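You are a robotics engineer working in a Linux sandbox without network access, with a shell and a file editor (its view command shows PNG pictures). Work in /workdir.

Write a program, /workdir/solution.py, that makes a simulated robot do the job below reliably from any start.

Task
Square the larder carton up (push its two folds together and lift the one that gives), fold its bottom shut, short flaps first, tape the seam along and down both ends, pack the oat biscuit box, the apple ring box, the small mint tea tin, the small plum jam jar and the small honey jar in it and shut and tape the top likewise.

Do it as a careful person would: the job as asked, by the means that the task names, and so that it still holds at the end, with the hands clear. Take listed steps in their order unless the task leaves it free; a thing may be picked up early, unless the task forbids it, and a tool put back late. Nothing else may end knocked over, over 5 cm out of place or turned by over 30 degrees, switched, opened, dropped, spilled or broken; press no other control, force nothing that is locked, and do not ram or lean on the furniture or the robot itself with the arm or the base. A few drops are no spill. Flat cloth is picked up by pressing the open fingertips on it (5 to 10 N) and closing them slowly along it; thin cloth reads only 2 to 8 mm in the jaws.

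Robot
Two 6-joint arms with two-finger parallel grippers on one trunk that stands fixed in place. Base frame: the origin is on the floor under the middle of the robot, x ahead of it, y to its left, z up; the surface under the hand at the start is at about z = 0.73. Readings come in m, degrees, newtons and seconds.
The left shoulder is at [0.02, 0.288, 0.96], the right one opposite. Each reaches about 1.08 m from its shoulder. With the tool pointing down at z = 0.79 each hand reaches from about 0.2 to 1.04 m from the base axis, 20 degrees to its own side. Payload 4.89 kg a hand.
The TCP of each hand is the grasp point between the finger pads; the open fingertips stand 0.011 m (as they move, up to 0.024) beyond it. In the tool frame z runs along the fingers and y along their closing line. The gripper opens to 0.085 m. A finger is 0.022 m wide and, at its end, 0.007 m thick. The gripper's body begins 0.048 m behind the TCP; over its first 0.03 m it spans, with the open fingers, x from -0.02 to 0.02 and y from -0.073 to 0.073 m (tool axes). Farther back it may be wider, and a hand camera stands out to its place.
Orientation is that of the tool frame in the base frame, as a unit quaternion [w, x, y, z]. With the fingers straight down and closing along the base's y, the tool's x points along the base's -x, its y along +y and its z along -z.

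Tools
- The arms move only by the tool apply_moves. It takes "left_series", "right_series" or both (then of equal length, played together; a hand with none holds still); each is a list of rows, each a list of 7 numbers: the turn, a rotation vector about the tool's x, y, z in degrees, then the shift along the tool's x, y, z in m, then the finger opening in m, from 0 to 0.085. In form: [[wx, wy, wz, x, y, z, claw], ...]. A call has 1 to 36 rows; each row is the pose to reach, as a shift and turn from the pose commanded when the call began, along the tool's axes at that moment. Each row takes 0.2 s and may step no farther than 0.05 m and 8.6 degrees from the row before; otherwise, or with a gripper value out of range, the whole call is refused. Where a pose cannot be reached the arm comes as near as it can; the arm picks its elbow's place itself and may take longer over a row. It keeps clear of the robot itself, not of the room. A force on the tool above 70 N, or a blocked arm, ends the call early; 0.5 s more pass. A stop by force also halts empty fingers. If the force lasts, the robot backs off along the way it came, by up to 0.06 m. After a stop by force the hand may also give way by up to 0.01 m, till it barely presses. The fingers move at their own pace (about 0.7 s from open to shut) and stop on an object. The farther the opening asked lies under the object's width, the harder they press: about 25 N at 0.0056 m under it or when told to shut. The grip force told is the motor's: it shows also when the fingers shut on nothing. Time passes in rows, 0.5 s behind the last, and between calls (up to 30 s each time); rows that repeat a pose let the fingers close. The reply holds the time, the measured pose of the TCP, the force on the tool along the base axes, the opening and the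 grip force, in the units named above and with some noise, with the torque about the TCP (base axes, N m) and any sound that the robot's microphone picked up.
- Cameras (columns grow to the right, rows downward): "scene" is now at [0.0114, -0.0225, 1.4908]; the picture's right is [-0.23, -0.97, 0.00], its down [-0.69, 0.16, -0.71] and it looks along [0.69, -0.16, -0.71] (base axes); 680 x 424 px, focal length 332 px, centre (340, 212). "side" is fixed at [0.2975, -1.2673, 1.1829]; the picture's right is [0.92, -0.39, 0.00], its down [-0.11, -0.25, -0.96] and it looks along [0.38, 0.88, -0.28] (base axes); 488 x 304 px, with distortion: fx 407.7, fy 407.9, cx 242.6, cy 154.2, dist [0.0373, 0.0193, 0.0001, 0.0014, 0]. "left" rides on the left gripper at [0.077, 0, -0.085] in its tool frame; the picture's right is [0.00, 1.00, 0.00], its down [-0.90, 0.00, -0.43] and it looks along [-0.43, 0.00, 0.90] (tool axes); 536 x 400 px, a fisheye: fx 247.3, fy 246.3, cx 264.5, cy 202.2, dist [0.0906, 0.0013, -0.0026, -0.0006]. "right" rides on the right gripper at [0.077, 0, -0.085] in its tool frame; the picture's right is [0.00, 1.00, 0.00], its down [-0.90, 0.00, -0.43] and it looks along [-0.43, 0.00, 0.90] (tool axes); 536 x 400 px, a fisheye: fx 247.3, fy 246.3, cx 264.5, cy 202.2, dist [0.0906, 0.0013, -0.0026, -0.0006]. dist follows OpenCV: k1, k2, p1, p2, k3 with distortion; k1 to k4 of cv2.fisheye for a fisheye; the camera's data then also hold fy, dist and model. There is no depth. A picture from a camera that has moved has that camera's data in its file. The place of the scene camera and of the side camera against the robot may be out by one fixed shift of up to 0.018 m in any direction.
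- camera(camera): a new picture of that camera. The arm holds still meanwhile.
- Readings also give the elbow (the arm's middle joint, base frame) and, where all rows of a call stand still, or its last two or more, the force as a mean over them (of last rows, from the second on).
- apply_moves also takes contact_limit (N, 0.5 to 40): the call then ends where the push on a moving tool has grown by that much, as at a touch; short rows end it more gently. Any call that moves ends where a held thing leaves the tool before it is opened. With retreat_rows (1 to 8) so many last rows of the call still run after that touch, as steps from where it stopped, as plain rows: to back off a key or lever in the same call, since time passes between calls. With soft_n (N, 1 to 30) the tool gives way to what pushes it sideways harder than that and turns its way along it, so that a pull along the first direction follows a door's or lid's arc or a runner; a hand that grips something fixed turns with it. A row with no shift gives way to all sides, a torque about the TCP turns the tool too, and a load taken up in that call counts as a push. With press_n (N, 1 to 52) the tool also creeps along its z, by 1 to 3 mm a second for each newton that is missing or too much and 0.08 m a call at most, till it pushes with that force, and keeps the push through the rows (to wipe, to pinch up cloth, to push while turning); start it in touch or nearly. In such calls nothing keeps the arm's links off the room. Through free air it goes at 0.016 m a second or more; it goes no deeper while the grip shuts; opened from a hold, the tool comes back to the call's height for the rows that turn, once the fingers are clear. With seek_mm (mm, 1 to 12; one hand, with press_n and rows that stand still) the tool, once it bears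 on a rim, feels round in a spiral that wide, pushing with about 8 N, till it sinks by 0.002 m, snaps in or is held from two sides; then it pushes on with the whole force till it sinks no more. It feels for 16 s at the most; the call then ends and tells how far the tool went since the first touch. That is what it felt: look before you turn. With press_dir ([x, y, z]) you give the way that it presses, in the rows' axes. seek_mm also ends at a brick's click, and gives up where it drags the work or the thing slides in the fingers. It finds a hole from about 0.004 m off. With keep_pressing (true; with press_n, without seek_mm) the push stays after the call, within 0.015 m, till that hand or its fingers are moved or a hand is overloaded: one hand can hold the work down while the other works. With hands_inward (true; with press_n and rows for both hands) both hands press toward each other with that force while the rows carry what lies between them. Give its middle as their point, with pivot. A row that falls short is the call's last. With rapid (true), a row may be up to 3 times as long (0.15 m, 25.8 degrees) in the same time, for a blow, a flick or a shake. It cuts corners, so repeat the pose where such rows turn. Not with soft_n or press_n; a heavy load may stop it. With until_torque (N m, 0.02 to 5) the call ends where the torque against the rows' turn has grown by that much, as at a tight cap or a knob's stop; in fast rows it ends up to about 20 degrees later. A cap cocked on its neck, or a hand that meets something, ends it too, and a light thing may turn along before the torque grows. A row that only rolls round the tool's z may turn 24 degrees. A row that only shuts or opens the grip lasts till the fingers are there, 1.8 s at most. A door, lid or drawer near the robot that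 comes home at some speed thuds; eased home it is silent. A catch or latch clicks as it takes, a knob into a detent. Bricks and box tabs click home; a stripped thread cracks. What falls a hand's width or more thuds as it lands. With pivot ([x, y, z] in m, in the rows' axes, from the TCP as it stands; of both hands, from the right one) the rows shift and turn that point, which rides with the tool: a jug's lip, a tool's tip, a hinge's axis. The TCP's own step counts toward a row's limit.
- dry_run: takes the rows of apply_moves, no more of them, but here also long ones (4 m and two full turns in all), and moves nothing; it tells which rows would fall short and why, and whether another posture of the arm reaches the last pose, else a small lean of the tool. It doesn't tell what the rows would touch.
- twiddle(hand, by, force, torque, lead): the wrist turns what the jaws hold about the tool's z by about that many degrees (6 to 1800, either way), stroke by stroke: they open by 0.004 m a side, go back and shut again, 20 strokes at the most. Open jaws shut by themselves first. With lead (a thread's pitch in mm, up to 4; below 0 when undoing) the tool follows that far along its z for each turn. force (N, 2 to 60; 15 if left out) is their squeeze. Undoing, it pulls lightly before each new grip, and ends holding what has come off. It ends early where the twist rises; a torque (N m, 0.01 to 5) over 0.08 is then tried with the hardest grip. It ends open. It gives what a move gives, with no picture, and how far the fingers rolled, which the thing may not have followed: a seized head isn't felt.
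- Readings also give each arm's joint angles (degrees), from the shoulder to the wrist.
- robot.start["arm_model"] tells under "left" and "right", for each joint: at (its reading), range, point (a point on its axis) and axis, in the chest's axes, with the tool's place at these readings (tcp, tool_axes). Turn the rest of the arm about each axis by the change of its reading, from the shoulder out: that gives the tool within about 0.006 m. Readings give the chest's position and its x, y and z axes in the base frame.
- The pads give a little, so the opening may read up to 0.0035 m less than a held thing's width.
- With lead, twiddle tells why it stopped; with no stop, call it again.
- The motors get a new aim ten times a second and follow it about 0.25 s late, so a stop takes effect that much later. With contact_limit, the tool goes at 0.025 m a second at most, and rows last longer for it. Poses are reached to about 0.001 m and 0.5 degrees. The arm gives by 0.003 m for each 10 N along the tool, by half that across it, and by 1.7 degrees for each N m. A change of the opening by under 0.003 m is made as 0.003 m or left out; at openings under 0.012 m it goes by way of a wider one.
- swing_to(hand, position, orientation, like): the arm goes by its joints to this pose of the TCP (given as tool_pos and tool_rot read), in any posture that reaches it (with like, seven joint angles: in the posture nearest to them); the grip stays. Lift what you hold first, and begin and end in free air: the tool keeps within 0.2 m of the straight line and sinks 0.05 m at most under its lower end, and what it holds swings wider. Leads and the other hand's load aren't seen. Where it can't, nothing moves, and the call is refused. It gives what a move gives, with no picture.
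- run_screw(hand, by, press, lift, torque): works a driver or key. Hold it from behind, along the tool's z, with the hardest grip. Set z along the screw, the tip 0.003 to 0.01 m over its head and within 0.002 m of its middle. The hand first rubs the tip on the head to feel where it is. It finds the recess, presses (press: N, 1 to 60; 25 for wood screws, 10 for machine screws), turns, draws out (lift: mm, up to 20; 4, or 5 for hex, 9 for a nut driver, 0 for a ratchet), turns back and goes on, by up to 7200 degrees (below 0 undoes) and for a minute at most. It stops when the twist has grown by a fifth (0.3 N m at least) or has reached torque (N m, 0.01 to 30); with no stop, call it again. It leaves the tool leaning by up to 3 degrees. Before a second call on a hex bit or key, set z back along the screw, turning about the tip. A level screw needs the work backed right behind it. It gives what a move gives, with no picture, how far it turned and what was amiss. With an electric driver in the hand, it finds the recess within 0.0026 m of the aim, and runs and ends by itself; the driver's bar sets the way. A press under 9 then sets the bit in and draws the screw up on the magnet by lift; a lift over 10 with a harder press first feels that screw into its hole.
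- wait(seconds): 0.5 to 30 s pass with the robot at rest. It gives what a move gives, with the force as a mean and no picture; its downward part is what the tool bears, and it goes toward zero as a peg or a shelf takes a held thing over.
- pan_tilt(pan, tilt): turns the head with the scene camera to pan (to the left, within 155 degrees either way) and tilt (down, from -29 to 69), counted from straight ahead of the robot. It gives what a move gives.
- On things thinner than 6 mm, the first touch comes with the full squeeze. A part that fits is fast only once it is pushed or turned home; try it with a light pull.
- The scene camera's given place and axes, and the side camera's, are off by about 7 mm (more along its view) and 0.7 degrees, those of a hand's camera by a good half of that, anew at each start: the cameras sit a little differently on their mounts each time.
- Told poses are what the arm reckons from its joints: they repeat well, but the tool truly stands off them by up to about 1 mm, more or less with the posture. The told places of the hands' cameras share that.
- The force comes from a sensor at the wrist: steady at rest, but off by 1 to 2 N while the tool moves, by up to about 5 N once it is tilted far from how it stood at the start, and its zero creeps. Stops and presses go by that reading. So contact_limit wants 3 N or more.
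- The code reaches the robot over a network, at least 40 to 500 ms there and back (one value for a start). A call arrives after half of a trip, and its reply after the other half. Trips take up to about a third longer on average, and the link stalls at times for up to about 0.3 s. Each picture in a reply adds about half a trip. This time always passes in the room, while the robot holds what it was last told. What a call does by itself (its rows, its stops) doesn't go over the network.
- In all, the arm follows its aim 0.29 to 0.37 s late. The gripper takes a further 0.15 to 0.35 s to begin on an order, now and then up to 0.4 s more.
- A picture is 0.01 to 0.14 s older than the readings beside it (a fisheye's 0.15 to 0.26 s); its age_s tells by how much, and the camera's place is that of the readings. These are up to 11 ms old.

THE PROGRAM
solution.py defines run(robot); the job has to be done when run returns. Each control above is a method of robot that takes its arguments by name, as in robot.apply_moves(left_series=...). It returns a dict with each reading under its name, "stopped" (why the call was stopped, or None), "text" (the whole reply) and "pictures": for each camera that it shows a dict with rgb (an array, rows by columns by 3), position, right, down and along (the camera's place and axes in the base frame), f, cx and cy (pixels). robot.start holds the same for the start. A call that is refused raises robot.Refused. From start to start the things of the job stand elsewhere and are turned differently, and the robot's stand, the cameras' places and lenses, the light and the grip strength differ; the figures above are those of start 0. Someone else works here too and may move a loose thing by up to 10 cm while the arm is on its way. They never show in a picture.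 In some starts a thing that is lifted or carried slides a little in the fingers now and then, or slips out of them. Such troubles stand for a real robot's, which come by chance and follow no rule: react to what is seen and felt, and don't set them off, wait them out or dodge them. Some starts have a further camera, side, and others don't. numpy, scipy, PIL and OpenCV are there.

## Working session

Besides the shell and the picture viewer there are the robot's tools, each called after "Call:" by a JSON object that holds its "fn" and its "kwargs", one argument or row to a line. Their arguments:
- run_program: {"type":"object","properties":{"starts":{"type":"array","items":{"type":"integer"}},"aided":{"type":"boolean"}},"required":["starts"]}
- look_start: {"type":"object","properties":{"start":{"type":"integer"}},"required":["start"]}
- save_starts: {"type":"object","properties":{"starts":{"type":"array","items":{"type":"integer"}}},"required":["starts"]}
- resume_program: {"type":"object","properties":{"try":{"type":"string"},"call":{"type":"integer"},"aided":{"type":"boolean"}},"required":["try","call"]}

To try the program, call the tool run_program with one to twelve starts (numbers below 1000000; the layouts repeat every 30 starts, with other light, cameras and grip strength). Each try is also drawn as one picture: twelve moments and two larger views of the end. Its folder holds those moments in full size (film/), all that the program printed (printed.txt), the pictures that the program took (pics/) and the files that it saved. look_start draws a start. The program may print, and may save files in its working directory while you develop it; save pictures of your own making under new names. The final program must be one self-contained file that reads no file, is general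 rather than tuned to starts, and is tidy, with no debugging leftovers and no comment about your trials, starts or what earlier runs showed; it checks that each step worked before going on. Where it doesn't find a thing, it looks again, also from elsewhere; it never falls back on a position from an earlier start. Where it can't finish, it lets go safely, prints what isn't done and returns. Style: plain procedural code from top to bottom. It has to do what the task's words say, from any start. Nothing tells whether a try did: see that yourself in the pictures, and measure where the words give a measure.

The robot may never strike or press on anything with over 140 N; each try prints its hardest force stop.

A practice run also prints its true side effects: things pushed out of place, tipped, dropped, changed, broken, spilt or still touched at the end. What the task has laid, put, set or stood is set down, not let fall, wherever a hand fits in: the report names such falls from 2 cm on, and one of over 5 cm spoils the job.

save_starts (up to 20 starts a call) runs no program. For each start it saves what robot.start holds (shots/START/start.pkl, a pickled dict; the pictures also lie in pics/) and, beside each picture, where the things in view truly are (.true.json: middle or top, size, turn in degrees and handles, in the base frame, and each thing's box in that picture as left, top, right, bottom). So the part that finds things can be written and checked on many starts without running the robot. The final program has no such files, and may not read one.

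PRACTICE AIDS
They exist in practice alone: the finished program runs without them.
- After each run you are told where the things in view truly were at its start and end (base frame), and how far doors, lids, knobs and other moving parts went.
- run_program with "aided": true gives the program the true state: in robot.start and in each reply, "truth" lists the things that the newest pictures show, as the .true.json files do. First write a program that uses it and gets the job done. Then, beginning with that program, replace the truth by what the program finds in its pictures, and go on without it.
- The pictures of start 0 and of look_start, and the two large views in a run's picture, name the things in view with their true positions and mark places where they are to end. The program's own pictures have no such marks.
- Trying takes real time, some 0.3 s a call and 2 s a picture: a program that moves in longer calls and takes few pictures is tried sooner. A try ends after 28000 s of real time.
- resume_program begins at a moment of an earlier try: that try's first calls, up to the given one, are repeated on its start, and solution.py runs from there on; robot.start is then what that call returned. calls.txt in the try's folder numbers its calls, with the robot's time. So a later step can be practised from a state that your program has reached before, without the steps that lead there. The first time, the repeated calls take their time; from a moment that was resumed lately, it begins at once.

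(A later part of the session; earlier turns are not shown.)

```bash
cd /workdir && ls -la && cat lib.py
```

```text
total 84
drwxr-xr-x  7 agent agent 4096 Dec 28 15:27 .
drwxr-xr-x 22 root  root  4096 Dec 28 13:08 ..
drwxr-xr-x  2 agent agent 4096 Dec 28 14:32 __pycache__
-rw-r--r--  1 agent agent 2655 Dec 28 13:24 cam.py
-rw-r--r--  1 agent agent 1928 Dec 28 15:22 exp_edge.py
-rw-r--r--  1 agent agent 2310 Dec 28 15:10 exp_long.py
-rw-r--r--  1 agent agent 2702 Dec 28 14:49 exp_square.py
-rw-r--r--  1 agent agent 2389 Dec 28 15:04 exp_stand.py
-rw-r--r--  1 agent agent 2146 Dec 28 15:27 exp_tape1.py
-rw-r--r--  1 agent agent 9708 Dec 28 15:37 lib.py
drwxr-xr-x  2 agent agent 4096 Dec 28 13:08 pics
drwxr-xr-x 28 agent agent 4096 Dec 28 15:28 runs
-rw-r--r--  1 agent agent  548 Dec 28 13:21 sheet.py
drwxr-xr-x 32 agent agent 4096 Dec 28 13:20 shots
-rw-r--r--  1 agent agent  590 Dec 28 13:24 show.py
-rw-r--r--  1 agent agent 1423 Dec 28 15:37 solution.py
drwxr-xr-x  3 agent agent 4096 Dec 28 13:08 start0
-rw-r--r--  1 agent agent  263 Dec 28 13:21 tru.py
import numpy as np, cv2
from scipy.spatial.transform import Rotation as Rot, Slerp
A = np.array
UP = A([0., 0., 1.])
S = {}

def unit(v):
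    v = A(v, float); return v / np.linalg.norm(v)

def rot(axis, deg):
    return Rot.from_rotvec(unit(axis) * np.radians(deg)).as_matrix()

def quat_to_mat(q):
    return Rot.from_quat([q[1], q[2], q[3], q[0]]).as_matrix()

def mat_to_quat(R):
    x, y, z, w = Rot.from_matrix(R).as_quat(); return [float(w), float(x), float(y), float(z)]

def frame(z, x):
    z = unit(z); x = unit(A(x, float) - z * np.dot(x, z)); return np.column_stack([x, np.cross(z, x), z])

def measured(h, r=None):
    r = r or S['r']
    return A(r[h + '_tool_pos'], float), quat_to_mat(r[h + '_tool_rot'])

def init(robot):
    S['robot'] = robot; S['r'] = robot.start
    for h in ('left', 'right'):
        p, R = measured(h)
        S[h] = [p, R, min(0.085, S['r'][h + '_width'])]

def densify(start, way, step, turn):
    """way: list of dicts hand->(p,R,w); returns the same with small steps"""
    out = []; cur = dict(start)
    for tgt in way:
        n = 1
        for h, (p, R, w) in tgt.items():
            p0, R0, _ = cur[h]
            n = max(n, int(np.ceil(np.linalg.norm(p - p0) / step - 1e-6)), int(np.ceil(np.degrees(Rot.from_matrix(R0.T @ R).magnitude()) / turn - 1e-6)))
        for i in range(1, n + 1):
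            row = dict(cur); t = i / n
            for h, (p, R, w) in tgt.items():
                p0, R0, w0 = cur[h]
                row[h] = (p0 + t * (p - p0), R0 @ Rot.from_rotvec(t * Rot.from_matrix(R0.T @ R).as_rotvec()).as_matrix(), w)
            out.append(row)
        cur = out[-1]
    return out

def play(way, step=0.04, turn=8.0, hold=0, **opts):
    hands = [h for h in ('left', 'right') if any(h in t for t in way)]
    last = {h: tuple(S[h]) for h in hands}; full = []
    for t in way:
        for h in t:
            p, R, w = t[h]
            last[h] = (last[h][0] if p is None else A(p, float), last[h][1] if R is None else R, last[h][2] if w is None else w)
        full.append(dict(last))
    rows = densify({h: tuple(S[h]) for h in hands}, full, step, turn)
    rows += [rows[-1]] * hold
    for i in range(0, len(rows), 36):
        part = rows[i:i + 36]; args = {}
        for h in hands:
            p0, R0, _ = S[h]
            args[h + '_series'] = [[*map(float, np.degrees(Rot.from_matrix(R0.T @ q[h][1]).as_rotvec())), *map(float, R0.T @ (q[h][0] - p0)), float(q[h][2])] for q in part]
        r = S['r'] = S['robot'].apply_moves(**args, **opts)
        for h in hands:
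            S[h] = list(part[-1][h])
            p, R = measured(h)
            if r['stopped'] or opts.get('press_n') or opts.get('soft_n') or np.linalg.norm(p - S[h][0]) > 0.03:
                if not r['stopped']: print('off', h, np.round(p - S[h][0], 4))
                S[h][0], S[h][1] = p, R
        if r['stopped']:
            if 'as much as was asked' not in r['stopped']: print('stopped:', r['stopped'])
            break
    return r

def go(h, p=None, R=None, w=None, **o):
    return play([{h: (p, R, w)}], **o)

def swing(h, p, R, **o):
    r = S['r'] = S['robot'].swing_to(hand=h, position=[float(v) for v in p], orientation=mat_to_quat(R), **o)
    S[h][0], S[h][1] = measured(h)
    return r

def shot(cam):
    r = S['robot'].camera(camera=cam)
    S['shot'] = r
    return r['pictures'][cam]

def truth(r=None):
    r = r or S['shot']
    t = r['truth']
    return {x['name']: x for x in (t['things'] if isinstance(t, dict) else t)}

CAM_POS = A([0.077, 0, -0.085]); CAM_ALONG = unit([-0.43, 0, 0.903])
def look_pose(eye, target, back):
    """tool pose with the camera at eye, looking at target; back = the side of the tool on which the camera sits"""
    a = unit(A(target) - eye); C = frame(a, back); Ct = frame(CAM_ALONG, [1, 0, 0])
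    R = C @ Ct.T
    return A(eye) - R @ CAM_POS, R

def down(yaw):
    return rot(UP, yaw) @ A([[-1., 0, 0], [0, 1, 0], [0, 0, -1]])

# ---- arm geometry
LIM = A([[-170, 170], [-95, 112], [2, 164], [-66, 273], [-170, 170], [-175, 175]], float)
def joints(h, r=None):
    q = (r or S['r'])[h + '_joint angles']; return A([q[0], q[1], q[3], q[4], q[5], q[6]], float)

def wrap(a):
    return (a + 180) % 360 - 180

def ik(h, p, R, flip=1):
    """joint angles (deg) or None; flip is the sign of the second wrist joint"""
    s = 1 if h == 'left' else -1
    W = A(p) - 0.242 * R[:, 2] - A([0.06, 0.42 * s, 0.96])
    d = np.hypot(W[0], W[1])
    if d < 0.14: return None
    a = np.arctan2(W[1], W[0]) + s * np.arcsin(0.134 / d)
    er = A([np.cos(a), np.sin(a), 0]); en = A([-np.sin(a), np.cos(a), 0]); z = R[:, 2]
    q6 = flip * np.arccos(np.clip(-s * z @ en, -1, 1))
    v = -flip * (z - (z @ en) * en)
    v = v / max(np.linalg.norm(v), 1e-9); u = np.cross(en, v)
    phi = np.arctan2(-u[2], u @ er)
    x, y = (W - 0.1 * u) @ er, (W - 0.1 * u)[2]
    c = (x * x + y * y - 0.425 ** 2 - 0.392 ** 2) / (2 * 0.425 * 0.392)
    if abs(c) > 1: return None
    q4 = np.arccos(c); q2 = np.arctan2(x, y) - np.arctan2(0.392 * np.sin(q4), 0.425 + 0.392 * c)
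    q5 = (np.degrees(q2 + q4 - phi) + 76) % 360 - 76
    ax = -z if s > 0 else z
    q7 = np.arctan2(np.cross(-u, R[:, 0]) @ ax, -u @ R[:, 0])
    return A([-s * np.degrees(a), np.degrees(q2), np.degrees(q4), q5, np.degrees(q6), np.degrees(q7)])

def skeleton(h, q):
    """shoulder, elbow, wrist points and tool pose for joint angles q"""
    s = 1 if h == 'left' else -1; q = np.radians(q); a = -s * q[0]
    er = A([np.cos(a), np.sin(a), 0]); en = A([-np.sin(a), np.cos(a), 0])
    b = A([0.06, 0.42 * s, 0.96]); e = b + 0.425 * (np.sin(q[1]) * er + np.cos(q[1]) * UP)
    w1 = e + 0.392 * (np.sin(q[1] + q[2]) * er + np.cos(q[1] + q[2]) * UP)
    phi = q[1] + q[2] - q[3]; u = np.cos(phi) * er - np.sin(phi) * UP
    z = -s * np.cos(q[4]) * en - np.sin(q[4]) * np.cross(u, en)
    w2 = w1 - s * 0.134 * en; W = w2 + 0.1 * u
    x = rot(-s * z, np.degrees(q[5])) @ -u
    return dict(base=b, sh=b - s * 0.138 * en, el0=e - s * 0.138 * en, el=e - s * 0.007 * en, w1=w1 - s * 0.007 * en, w2=w2, W=W, p=W + 0.242 * z, R=frame(z, x), en=en, u=u)

def like(q):
    return [float(v) for v in (q[0], q[1], 0, q[2], q[3], q[4], q[5])]

def report(tag, *hands):
    r = S['r']
    for h in hands or ('left', 'right'):
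        p, R = measured(h)
        print(f"[{tag}] t={r['time_s']} {h[0]} p={np.round(p,4).tolist()} err={np.round((p-S[h][0])*1000,1).tolist()} F={r[h+'_contact_force']} T={r[h+'_wrist_torque']} w={r[h+'_width']} g={r[h+'_grip_force']} q={np.round(joints(h)).astype(int).tolist()}", *[l for l in r['text'].split('\n') if 'sound' in l or 'heard' in l])

def parts(cam='scene', tag=''):
    shot(cam); T = truth()
    print(f'<{tag}>', ' '.join(f"{''.join(w[0] for w in n.split()[2:])}={t['now']}" for n, t in sorted(T.items()) if 'now' in t),
          *[(t['centre'], t['yaw'], t['tilt']) for n, t in T.items() if n == 'larder carton'])
    return T

def gun_tool(th):
    t = np.radians(th); return frame([np.sin(t), 0, -np.cos(t)], [np.cos(t), 0, np.sin(t)])
ROLLER = A([0.142, -0.051, -0.001])
def gun_frame(d, lean):
    d = unit(d); gx = -UP * np.cos(np.radians(lean)) - d * np.sin(np.radians(lean)); gz = np.cross(UP, d)
    return np.column_stack([gx, np.cross(gz, gx), gz])

def jmove(h, p, R, w=None, flip=None, **o):
    q0 = joints(h); flip = flip or (1 if q0[4] > 0 else -1)
    q0 = ik(h, S[h][0], S[h][1], flip); q1 = ik(h, p, R, flip)
    ks = [skeleton(h, q0 + t * (q1 - q0)) for t in np.linspace(0, 1, 200)]
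    way = []; last = ks[0]
    for k in ks[1:]:
        if k is ks[-1] or np.linalg.norm(k['p'] - last['p']) > 0.032 or Rot.from_matrix(last['R'].T @ k['R']).magnitude() > np.radians(6):
            way.append({h: (k['p'], k['R'], w)}); last = k
    return play(way, step=0.048, turn=8.4, **o)

def gun_in_hand(cam='right'):
    shot(cam); t = truth().get('blue tape gun')
    if t is None: print('no gun seen'); return
    p, R = measured('right'); c = R.T @ (A(t['centre']) - p); hd = R.T @ (A(t['handles'][0]) - p)
    d = c - hd; th = 90 - np.degrees(np.arctan2(d[0], d[2]))
    G = gun_tool(th)
    print('gun in hand: theta %.1f grip' % th, np.round(G @ -c * 1000, 1), 'dy', round(d[1] * 1000, 1))
    return th, G @ -c

def tipz(w):
    return 0.024 - 0.05715 + np.sqrt(0.05715 ** 2 - (w / 2 - 0.0062) ** 2)
def cs(a):
    return np.cos(np.radians(a)), np.sin(np.radians(a))
def rep(tag, *hands):
    r = S['r']; s = f'[{tag}]'
    for h in hands or ('left', 'right'):
        s += f" {h[0]} F={r[h+'_contact_force']} e={np.round((measured(h)[0]-S[h][0])*1000,1).tolist()}"
    print(s, *[l for l in r['text'].split('\n') if 'sound' in l or 'heard' in l])
def hinges(*cams, tag=''):
    T = {}
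    for c in cams or ('scene',):
        shot(c); T.update(truth())
    print(f'<{tag}>', ' '.join(f"{''.join(w[0] for w in n.split()[2:])}={t['now']:.0f}" for n, t in sorted(T.items()) if 'now' in t),
          *[(t['centre'], t['yaw'], t['tilt']) for n, t in T.items() if n == 'larder carton'])
    return T

BASE = {'left': A([0.06, 0.42, 0.96]), 'right': A([0.06, -0.42, 0.96])}
def can(h, p, R, margin=4):
    q = ik(h, p, R)
    return q is not None and q[2] > 18 and np.all(q > LIM[:, 0] + margin) and np.all(q < LIM[:, 1] - margin)
def flat(v):
    return unit([v[0], v[1], 0])
def view_pose(h, target, az, height):
    out = flat(target - BASE[h]); side = rot(UP, az) @ out
    for pull in np.arange(0, 0.4, 0.02):
        eye = target + UP * height - out * pull
        Cv = frame(target - eye, side) @ rot([0, 1, 0], 10)
        p = eye - Cv @ CAM_POS
        if can(h, p, Cv): return p, Cv
def park(*hands):
    for h in hands:
        jmove(h, A([0.36, np.sign(BASE[h][1]) * 0.5, 1.1]), down(0), 0.085)
```

```bash
cd /workdir && cat solution.py && for f in exp_square.py exp_stand.py exp_edge.py exp_tape1.py cam.py show.py tru.py; do echo "=== $f"; cat $f; done
```

```text
import sys, os, pickle
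sys.path.insert(0, '/workdir')
from lib import *

def run(robot):
    init(robot); log = []; T = {}
    def snap(cam, tag):
        p = shot(cam); t = truth()
        for n in t:
            if 'centre' in t[n]: T[n] = t[n]
        log.append((tag, cam, {k: v for k, v in p.items()}, {k: v for k, v in S['shot'].items() if k not in ('pictures', 'truth')}))
    park('left', 'right'); snap('scene', 'park')
    robot.pan_tilt(pan=-15, tilt=45); snap('scene', 'park2')
    c = T['larder carton']; O = A(c['centre']) + rot(UP, c['yaw']) @ A([0.073, 0, 0])
    for az, hgt in ((180, 0.33), (45, 0.30), (-70, 0.28)):
        jmove('right', *view_pose('right', O, az, hgt), hold=2); snap('right', 'carton')
    if 'blue tape gun' in T:
        for az in (-45, 180):
            jmove('right', *view_pose('right', A(T['blue tape gun']['centre']), az, 0.28), hold=2); snap('right', 'gun')
    G = np.mean([T[n]['centre'] for n in ('oat biscuit box', 'apple ring box', 'small mint tea tin', 'small plum jam jar', 'small honey jar')], 0)
    jmove('right', *view_pose('right', G, 45, 0.3), hold=2); snap('right', 'goods')
    park('right')
    jmove('left', *view_pose('left', G, -45, 0.28), hold=2); snap('left', 'goods')
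    jmove('left', *view_pose('left', O, -45, 0.3), hold=2); snap('left', 'carton')
    park('left')
    pickle.dump((log, T), open('looks.pkl', 'wb'))
    robot.pan_tilt(pan=120, tilt=0)
=== exp_square.py
import sys, os
sys.path.insert(0, '/workdir')
from lib import *

def force(h): return A(S['r'][h + '_contact_force'])
def run(robot):
    init(robot)
    O = A([0.740, -0.135, 0.73]); C = rot(UP, -90); ex, ey = C[:, 0], C[:, 1]
    W = lambda x, y, z: O + C @ A([x, y, z])
    RL = lambda t: rot(ey, -t) @ down(0)
    RR = lambda t: rot(ey, t) @ down(0)
    eL = lambda R: 0.0235 * R[:, 2] - 0.007 * R[:, 1]
    eR = lambda R: 0.0235 * R[:, 2] + 0.007 * R[:, 1]
    play([{'left': (W(-0.125, 0, z) - eL(RL(10)), RL(10), 0.0), 'right': (W(0.275, 0, z + 0.003) - eR(RR(20)), RR(20), 0)} for z in (0.08, 0.012)])
    for h, up in (('left', 0.0005), ('right', 0.0040)):
        go(h, S[h][0] - UP * 0.02, contact_limit=4, step=0.002)
        go(h, S[h][0] + UP * up)
    go('left', S['left'][0] + ex * 0.016, step=0.004)
    go('right', S['right'][0] - ex * 0.04, step=0.002, contact_limit=6)
    L0 = S['left'][0] + eL(RL(10)); R0 = S['right'][0] + eR(RR(20))
    dirv = lambda a: cs(a)[0] * ex + cs(a)[1] * UP
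    H = R0 - 0.15 * dirv(2)
    def state(a, pre):
        t = np.interp(a, [35, 85], [10, 45]); s = np.interp(a, [15, 72], [0, 0.06]) * ex
        share = np.interp(a, [20, 60], [0.5, 0]); R = RR(np.interp(a, [20, 75], [20, -8]))
        return {'left': (L0 + s + share * pre * ex + UP * 0.014 * (cs(t)[1] - cs(10)[1]) - eL(RL(t)), RL(t), 0),
                'right': (H + s + (0.15 - (1 - share) * pre) * dirv(a) - eR(R), R, 0)}
    pre = 0.038
    play([state(2, pre)], step=0.003, hold=2); rep('push')
    a0 = 2
    for a, want in ((14, 44), (26, 14), (48, 12), (70, 14), (92, 16)):
        give = np.interp(a, [20, 70], [0.00085, 0.0005])
        p1 = pre if a == 14 else pre + (want - force('right') @ dirv(a0)) * give
        play([state(b, p) for b, p in zip(np.linspace(a0, a, 8)[1:], np.linspace(pre, p1, 8)[1:])], step=0.006, hold=2); a0 = a; pre = p1
        rep(f'a{a} {pre:.4f}')
    hinges()
    go('left', S['left'][0] - 0.12 * RL(45)[:, 2]); go('left', S['left'][0] + A([-0.05, 0.05, 0.1])); rep('left off'); hinges()
    for a, want in ((104, 12), (118, 6)):
        p1 = pre + (want - force('right') @ dirv(a0)) * 0.0005
        play([{'right': state(b, p)['right']} for b, p in zip(np.linspace(a0, a, 8)[1:], np.linspace(pre, p1, 8)[1:])], step=0.006, hold=2); a0 = a; pre = p1
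        rep(f'a{a} {pre:.4f}'); hinges()
    go('right', S['right'][0] + 0.045 * dirv(220), contact_limit=8, step=0.002); rep('limit'); hinges()
    print('tip', C.T @ (S['right'][0] + eR(S['right'][1]) - H))
    play([{'right': state(b, 0)['right']} for b in np.linspace(132, 66, 12)], step=0.008, hold=2); rep('back'); hinges()
    go('right', S['right'][0] + ex * 0.03 + UP * 0.05); hinges()
=== exp_stand.py
import sys, os
sys.path.insert(0, '/workdir')
from lib import *

def force(h): return A(S['r'][h + '_contact_force'])
def run(robot):
    init(robot)
    C = rot(UP, -90); ex, ey = C[:, 0], C[:, 1]
    P = A([0.645, -0.194, 0.885]); R0 = frame(ey, ex)
    R1 = rot(ex, -20) @ R0
    go('right', S['right'][0] + 0.2 * UP); go('left', S['left'][0] + 0.15 * UP)
    jmove('right', P - 0.08 * ey + 0.12 * UP, R1, 0.05)
    go('right', P - 0.08 * ey, hold=1); hinges(); shot('right')
    play([{'right': (P, R1, 0.05)}], step=0.015, hold=1); rep('at'); hinges(); shot('right')
    go('right', w=0.0, hold=3); rep('pinch'); hinges()
    E = A([0.8665, -0.184, 0.73]); E1 = A([0.70 - 0.078, -0.184, 0.73])
    def state(t, up):
        G = rot(ex, -90 * t)
        return {'right': (E + t * (E1 - E) + UP * up + G @ (P - E), rot(ex, -20 - 70 * t) @ R0, 0.0)}
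    play([state(0, 0.05)], step=0.01, hold=2); rep('lift'); hinges()
    play([state(t, 0.05) for t in np.linspace(0, 1, 16)], step=0.02, hold=2); rep('turned'); hinges()
    play([state(1, 0.0)], step=0.005, hold=2); rep('down'); hinges()
    go('right', w=0.03, hold=3); go('right', S['right'][0] + UP * 0.09); T = hinges()
    if T['larder carton']['tilt'] < 60: return
    M1 = A([0.70, -0.189, 0]); w = 0.04
    def tool(inw, v, beta):
        c, s = cs(beta); return frame(c * inw + s * v, -s * inw + c * v)
    def flap(f, back=0, beta=60, r=0.05):
        out = {}
        for h, sgn in (('left', 1), ('right', -1)):
            inw = sgn * ex; R = tool(inw, -UP, beta); c, s = cs(f); n = -c * inw + s * UP
            tip = A([M1[0], M1[1], 0.902]) - 0.11 * inw + r * (s * inw + c * UP) + n * (0.0034 + 0.011 * abs(R[:, 0] @ n) + back)
            out[h] = (tip - tipz(w) * R[:, 2], R, w)
        return out
    for h in ('left', 'right'):
        p, R, _ = flap(0, 0.04)[h]
        print(ik(h, p + UP * 0.08, R).round()); jmove(h, p + UP * 0.08, R, w)
    play([flap(0, 0.04), flap(0, 0.005)], step=0.02, hold=2); rep('at flaps'); f0 = 0
    for f, b in ((20, None), (45, 0), (90, 40), (110, 60), (125, 70)):
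        play([flap(x) for x in np.linspace(f0, f, 8)], step=0.006, hold=2); rep(f); hinges(); f0 = f
        if b is not None:
            play([flap(x) for x in np.linspace(f0, b, 8)], step=0.01, hold=2); rep(b); hinges(); f0 = b
    play([{h: (S[h][0] + UP * 0.1, None, None) for h in ('left', 'right')}]); hinges()
=== exp_edge.py
import sys, os
sys.path.insert(0, '/workdir')
from lib import *

def force(h): return A(S['r'][h + '_contact_force'])
def run(robot):
    init(robot)
    C = rot(UP, -90); ex, ey = C[:, 0], C[:, 1]
    M = A([0.701, -0.189, 0.9065]); W = lambda x, y, z: M + C @ A([x, y, z])
    play([{h: (S[h][0] + UP * 0.12, None, None) for h in ('left', 'right')}])
    go('left', S['left'][0] - 0.1 * ex, w=0)
    D = down(0)
    jmove('right', W(0, -0.03, 0.12), D, 0.085)
    go('right', W(0, -0.03, -0.008 + 0.011), step=0.012, hold=2); rep('H'); hinges(); shot('right')
    def edge(f, side, up=0, beta=55, x=-0.085):
        inw = -side * ey; R = frame(cs(beta)[0] * ex - cs(beta)[1] * UP, -ey); c, s = cs(f)
        P = min(16, 5.3 / max(s, 0.01))
        pt = W(x, side * (0.075 - 0.075 * s + 0.0017 * c), 0.075 * c + 0.0034 * s - P * 0.00036 + up)
        return {'left': (pt + 0.007 * R[:, 1] * np.sign(R[2, 1]) - 0.0235 * R[:, 2], R, 0.0)}
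    p, R, _ = edge(0, 1, 0.05)['left']; jmove('left', p - 0.03 * ex, R, 0)
    play([edge(0, 1, 0.02), edge(0, 1, 0.008)], step=0.01); play([edge(0, 1)], step=0.002, hold=2); rep('on edge'); hinges(); f0 = 0
    for f in (8, 20, 35, 52):
        play([edge(x, 1) for x in np.linspace(f0, f, 6)], step=0.004, hold=2); rep(f); hinges(); f0 = f
    go('right', W(0.0, -0.035, 0.13), step=0.02); go('right', W(0.15, -0.1, 0.2)); hinges()
    play([edge(x, 1) for x in np.linspace(f0, 91, 10)], step=0.005, hold=8); rep(90); hinges()
    play([edge(x, 1) for x in np.linspace(90, 45, 6)] + [edge(45, 1, 0.06)], step=0.012); hinges()
    play([edge(0, -1, 0.04), edge(0, -1, 0.008)], step=0.02); play([edge(0, -1)], step=0.002, hold=2); rep('on edge'); f0 = 0
    for f in (8, 25, 55, 91):
        play([edge(x, -1) for x in np.linspace(f0, f, 8)], step=0.004, hold=2); rep(f); hinges(); f0 = f
    play([edge(x, -1) for x in np.linspace(90, 45, 6)] + [edge(45, -1, 0.06)], step=0.012); hinges()
=== exp_tape1.py
import sys, os
sys.path.insert(0, '/workdir')
from lib import *

def force(h): return A(S['r'][h + '_contact_force'])
def run(robot):
    init(robot)
    C = rot(UP, -89.5); ex, ey = C[:, 0], C[:, 1]
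    M = A([0.704, -0.188, 0.91]); W = lambda x, y, z: M + C @ A([x, y, z])
    w = 0.05; R = frame(cs(50)[0] * ex - cs(50)[1] * UP, UP)
    hold = lambda z: W(-0.07, 0, z) + 0.011 * R[:, 0] - tipz(w) * R[:, 2]
    go('left', S['left'][0] + 0.05 * UP)
    print(ik('left', hold(0), R).round())
    jmove('left', hold(0.09), R, w); go('left', hold(0.0), step=0.01, hold=2); rep('hold'); hinges()
    go('left', hold(-0.01), step=0.003, hold=2); rep('hold'); hinges(); shot('left')
    g = A([0.775, -0.535, 0.759]); G = rot(UP, 0)
    grip = A([-0.053, -0.017, -0.002]); Rg = gun_tool(42)
    p = g + G @ grip
    go('right', A([0.62, -0.55, 1.1]))
    jmove('right', p + [0, 0, 0.15], G @ Rg)
    go('right', p + [0, 0, 0.06], w=0.045)
    go('right', p, step=0.01, hold=2)
    go('right', w=0.0, hold=5); report('grip', 'right')
    def tilted(a):
        G2 = G @ rot([0, 1, 0], a)
        z = 0.73 - (G2 @ (A([0.153, -0.051, -0.029]) - grip))[2]
        return A([p[0], p[1], z]), G2 @ Rg, 0
    play([{'right': tilted(b)} for b in np.linspace(0, 65, 25)[1:]], hold=2)
    go('right', S['right'][0] + [0, 0, 0.1], step=0.015, hold=2); gun_in_hand()
    def at(x, z, lean):
        G2 = gun_frame(-ex, lean)
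        return W(x, 0, z) + G2 @ (grip - ROLLER), G2 @ Rg, 0
    jmove('right', *at(0.2, 0.0, 0))
    go('right', *at(0.14, -0.055, 0), hold=3); rep('near'); gun_in_hand(); shot('side')
    go('right', *at(0.105, -0.055, 0), step=0.003, hold=3); rep('press'); shot('side'); shot('right')
    go('right', *at(0.105, -0.012, 0), step=0.004, hold=2); rep('up'); hinges(); shot('side'); shot('right')
    play([{'right': at(0.105 + 0.005 * cs(a)[1], -0.012 + 0.018 * cs(a)[1], 0)} for a in (30, 60, 90)], step=0.003, hold=2); rep('edge')
    go('right', *at(0.09, 0.005, 10), step=0.004, hold=2); rep('top'); hinges()
    go('right', *at(0.03, 0.004, 10), step=0.004, hold=2); rep('top'); hinges(); shot('side'); shot('right'); shot('left')
=== cam.py
import numpy as np, cv2, json, glob
from PIL import Image
A=np.array
def loadpic(path):
    d=json.load(open(path.replace('.png','.json')))
    d={k:(A(v) if isinstance(v,list) else v) for k,v in d.items()}
    d['rgb']=np.array(Image.open(path).convert('RGB')); return d
def pic(run,name):
    r=sorted(glob.glob(f'/workdir/runs/{run}*'))[-1]
    return loadpic(sorted(glob.glob(f'{r}/pics/{name}*.png'))[0])
def project(c,P):
    P=np.asarray(P,float); q=(P-c['position'])@np.column_stack([c['right'],c['down'],c['along']])
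    x,y,z=q[...,0],q[...,1],q[...,2]
    fy=c.get('fy',c['f'])
    if c.get('model')=='fisheye':
        r=np.hypot(x,y)+1e-12; t=np.arctan2(r,z); k=c['dist']; t2=t*t
        s=t*(1+t2*(k[0]+t2*(k[1]+t2*(k[2]+t2*k[3]))))/r
        u,v=x*s,y*s
    else:
        u,v=x/z,y/z
        if 'dist' in c:
            k=c['dist']; r2=u*u+v*v; f=1+k[0]*r2+k[1]*r2*r2+k[4]*r2**3
            u,v=u*f+2*k[2]*u*v+k[3]*(r2+2*u*u),v*f+k[2]*(r2+2*v*v)+2*k[3]*u*v
    return np.stack([c['cx']+c['f']*u,c['cy']+fy*v],-1)
def ray(c,uv):
    uv=np.asarray(uv,float); u=(uv[...,0]-c['cx'])/c['f']; v=(uv[...,1]-c['cy'])/c.get('fy',c['f'])
    if c.get('model')=='fisheye':
        rd=np.hypot(u,v)+1e-12; t=rd.copy(); k=c['dist']
        for _ in range(12):
            t2=t*t; t=rd/(1+t2*(k[0]+t2*(k[1]+t2*(k[2]+t2*k[3]))))
        d=np.stack([u/rd*np.sin(t),v/rd*np.sin(t),np.cos(t)],-1)
    else:
        d=np.stack([u,v,np.ones_like(u)],-1); d/=np.linalg.norm(d,axis=-1,keepdims=True)
    return d@np.vstack([c['right'],c['down'],c['along']])
def plane_view(c,o,ex,ey,xr,yr,res,grid=None):
    xs=np.arange(xr[0],xr[1],res); ys=np.arange(yr[1],yr[0],-res)
    P=A(o)+xs[None,:,None]*A(ex)+ys[:,None,None]*A(ey)
    uv=project(c,P).astype(np.float32)
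    im=cv2.remap(c['rgb'],uv[...,0],uv[...,1],cv2.INTER_CUBIC)
    if grid:
        ov=im.copy()
        for g in np.arange(np.ceil(xr[0]/grid),xr[1]/grid):
            x=int(round((g*grid-xr[0])/res)); cv2.line(ov,(x,0),(x,im.shape[0]),(255,255,255),1)
            if g%2==0: cv2.putText(im,f'{g*grid*1000:.0f}',(x+2,12),0,0.4,(0,0,0),1); cv2.putText(ov,f'{g*grid*1000:.0f}',(x+2,12),0,0.4,(0,0,0),1)
        for g in np.arange(np.ceil(yr[0]/grid),yr[1]/grid):
            y=int(round((yr[1]-g*grid)/res)); cv2.line(ov,(0,y),(im.shape[1],y),(255,255,255),1)
            if g%2==0: cv2.putText(im,f'{g*grid*1000:.0f}',(2,y-2),0,0.4,(0,0,0),1); cv2.putText(ov,f'{g*grid*1000:.0f}',(2,y-2),0,0.4,(0,0,0),1)
        im=cv2.addWeighted(im,0.7,ov,0.3,0)
    return im
def save(ims,path='/tmp/v.png',axis=0):
    if isinstance(ims,list): ims=np.concatenate(ims,axis)
    Image.fromarray(ims).save(path)
=== show.py
import sys,glob,os
from sheet import *
# usage: show.py run cols scale pattern...
run=sorted(glob.glob(f'/workdir/runs/{sys.argv[1]}*'))[-1]
cols=int(sys.argv[2]); sc=float(sys.argv[3])
fs=[]
for pat in sys.argv[4:] or ['*']:
    fs+=sorted(glob.glob(f'{run}/pics/{pat}.png'))
if len(sys.argv)<=4: fs=[f for f in fs if not os.path.basename(f).startswith('000')]
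fs=sorted(set(fs))
ims=[Image.open(f).convert('RGB') for f in fs]
ims=[i.resize((int(i.width*sc),int(i.height*sc)),Image.LANCZOS) for i in ims]
sheet(ims,cols,'/tmp/v.png',[os.path.basename(f)[:-4] for f in fs]); print(len(fs))
=== tru.py
import pickle,json,numpy as np
def load(k):
    s=pickle.load(open(f'/workdir/shots/{k}/start.pkl','rb'))
    T={}
    for c in s['pictures']:
        for t in json.load(open(f'/workdir/shots/{k}/pics/000_{c}.true.json'))['things']: T[t['name']]=t
    return s,T
```

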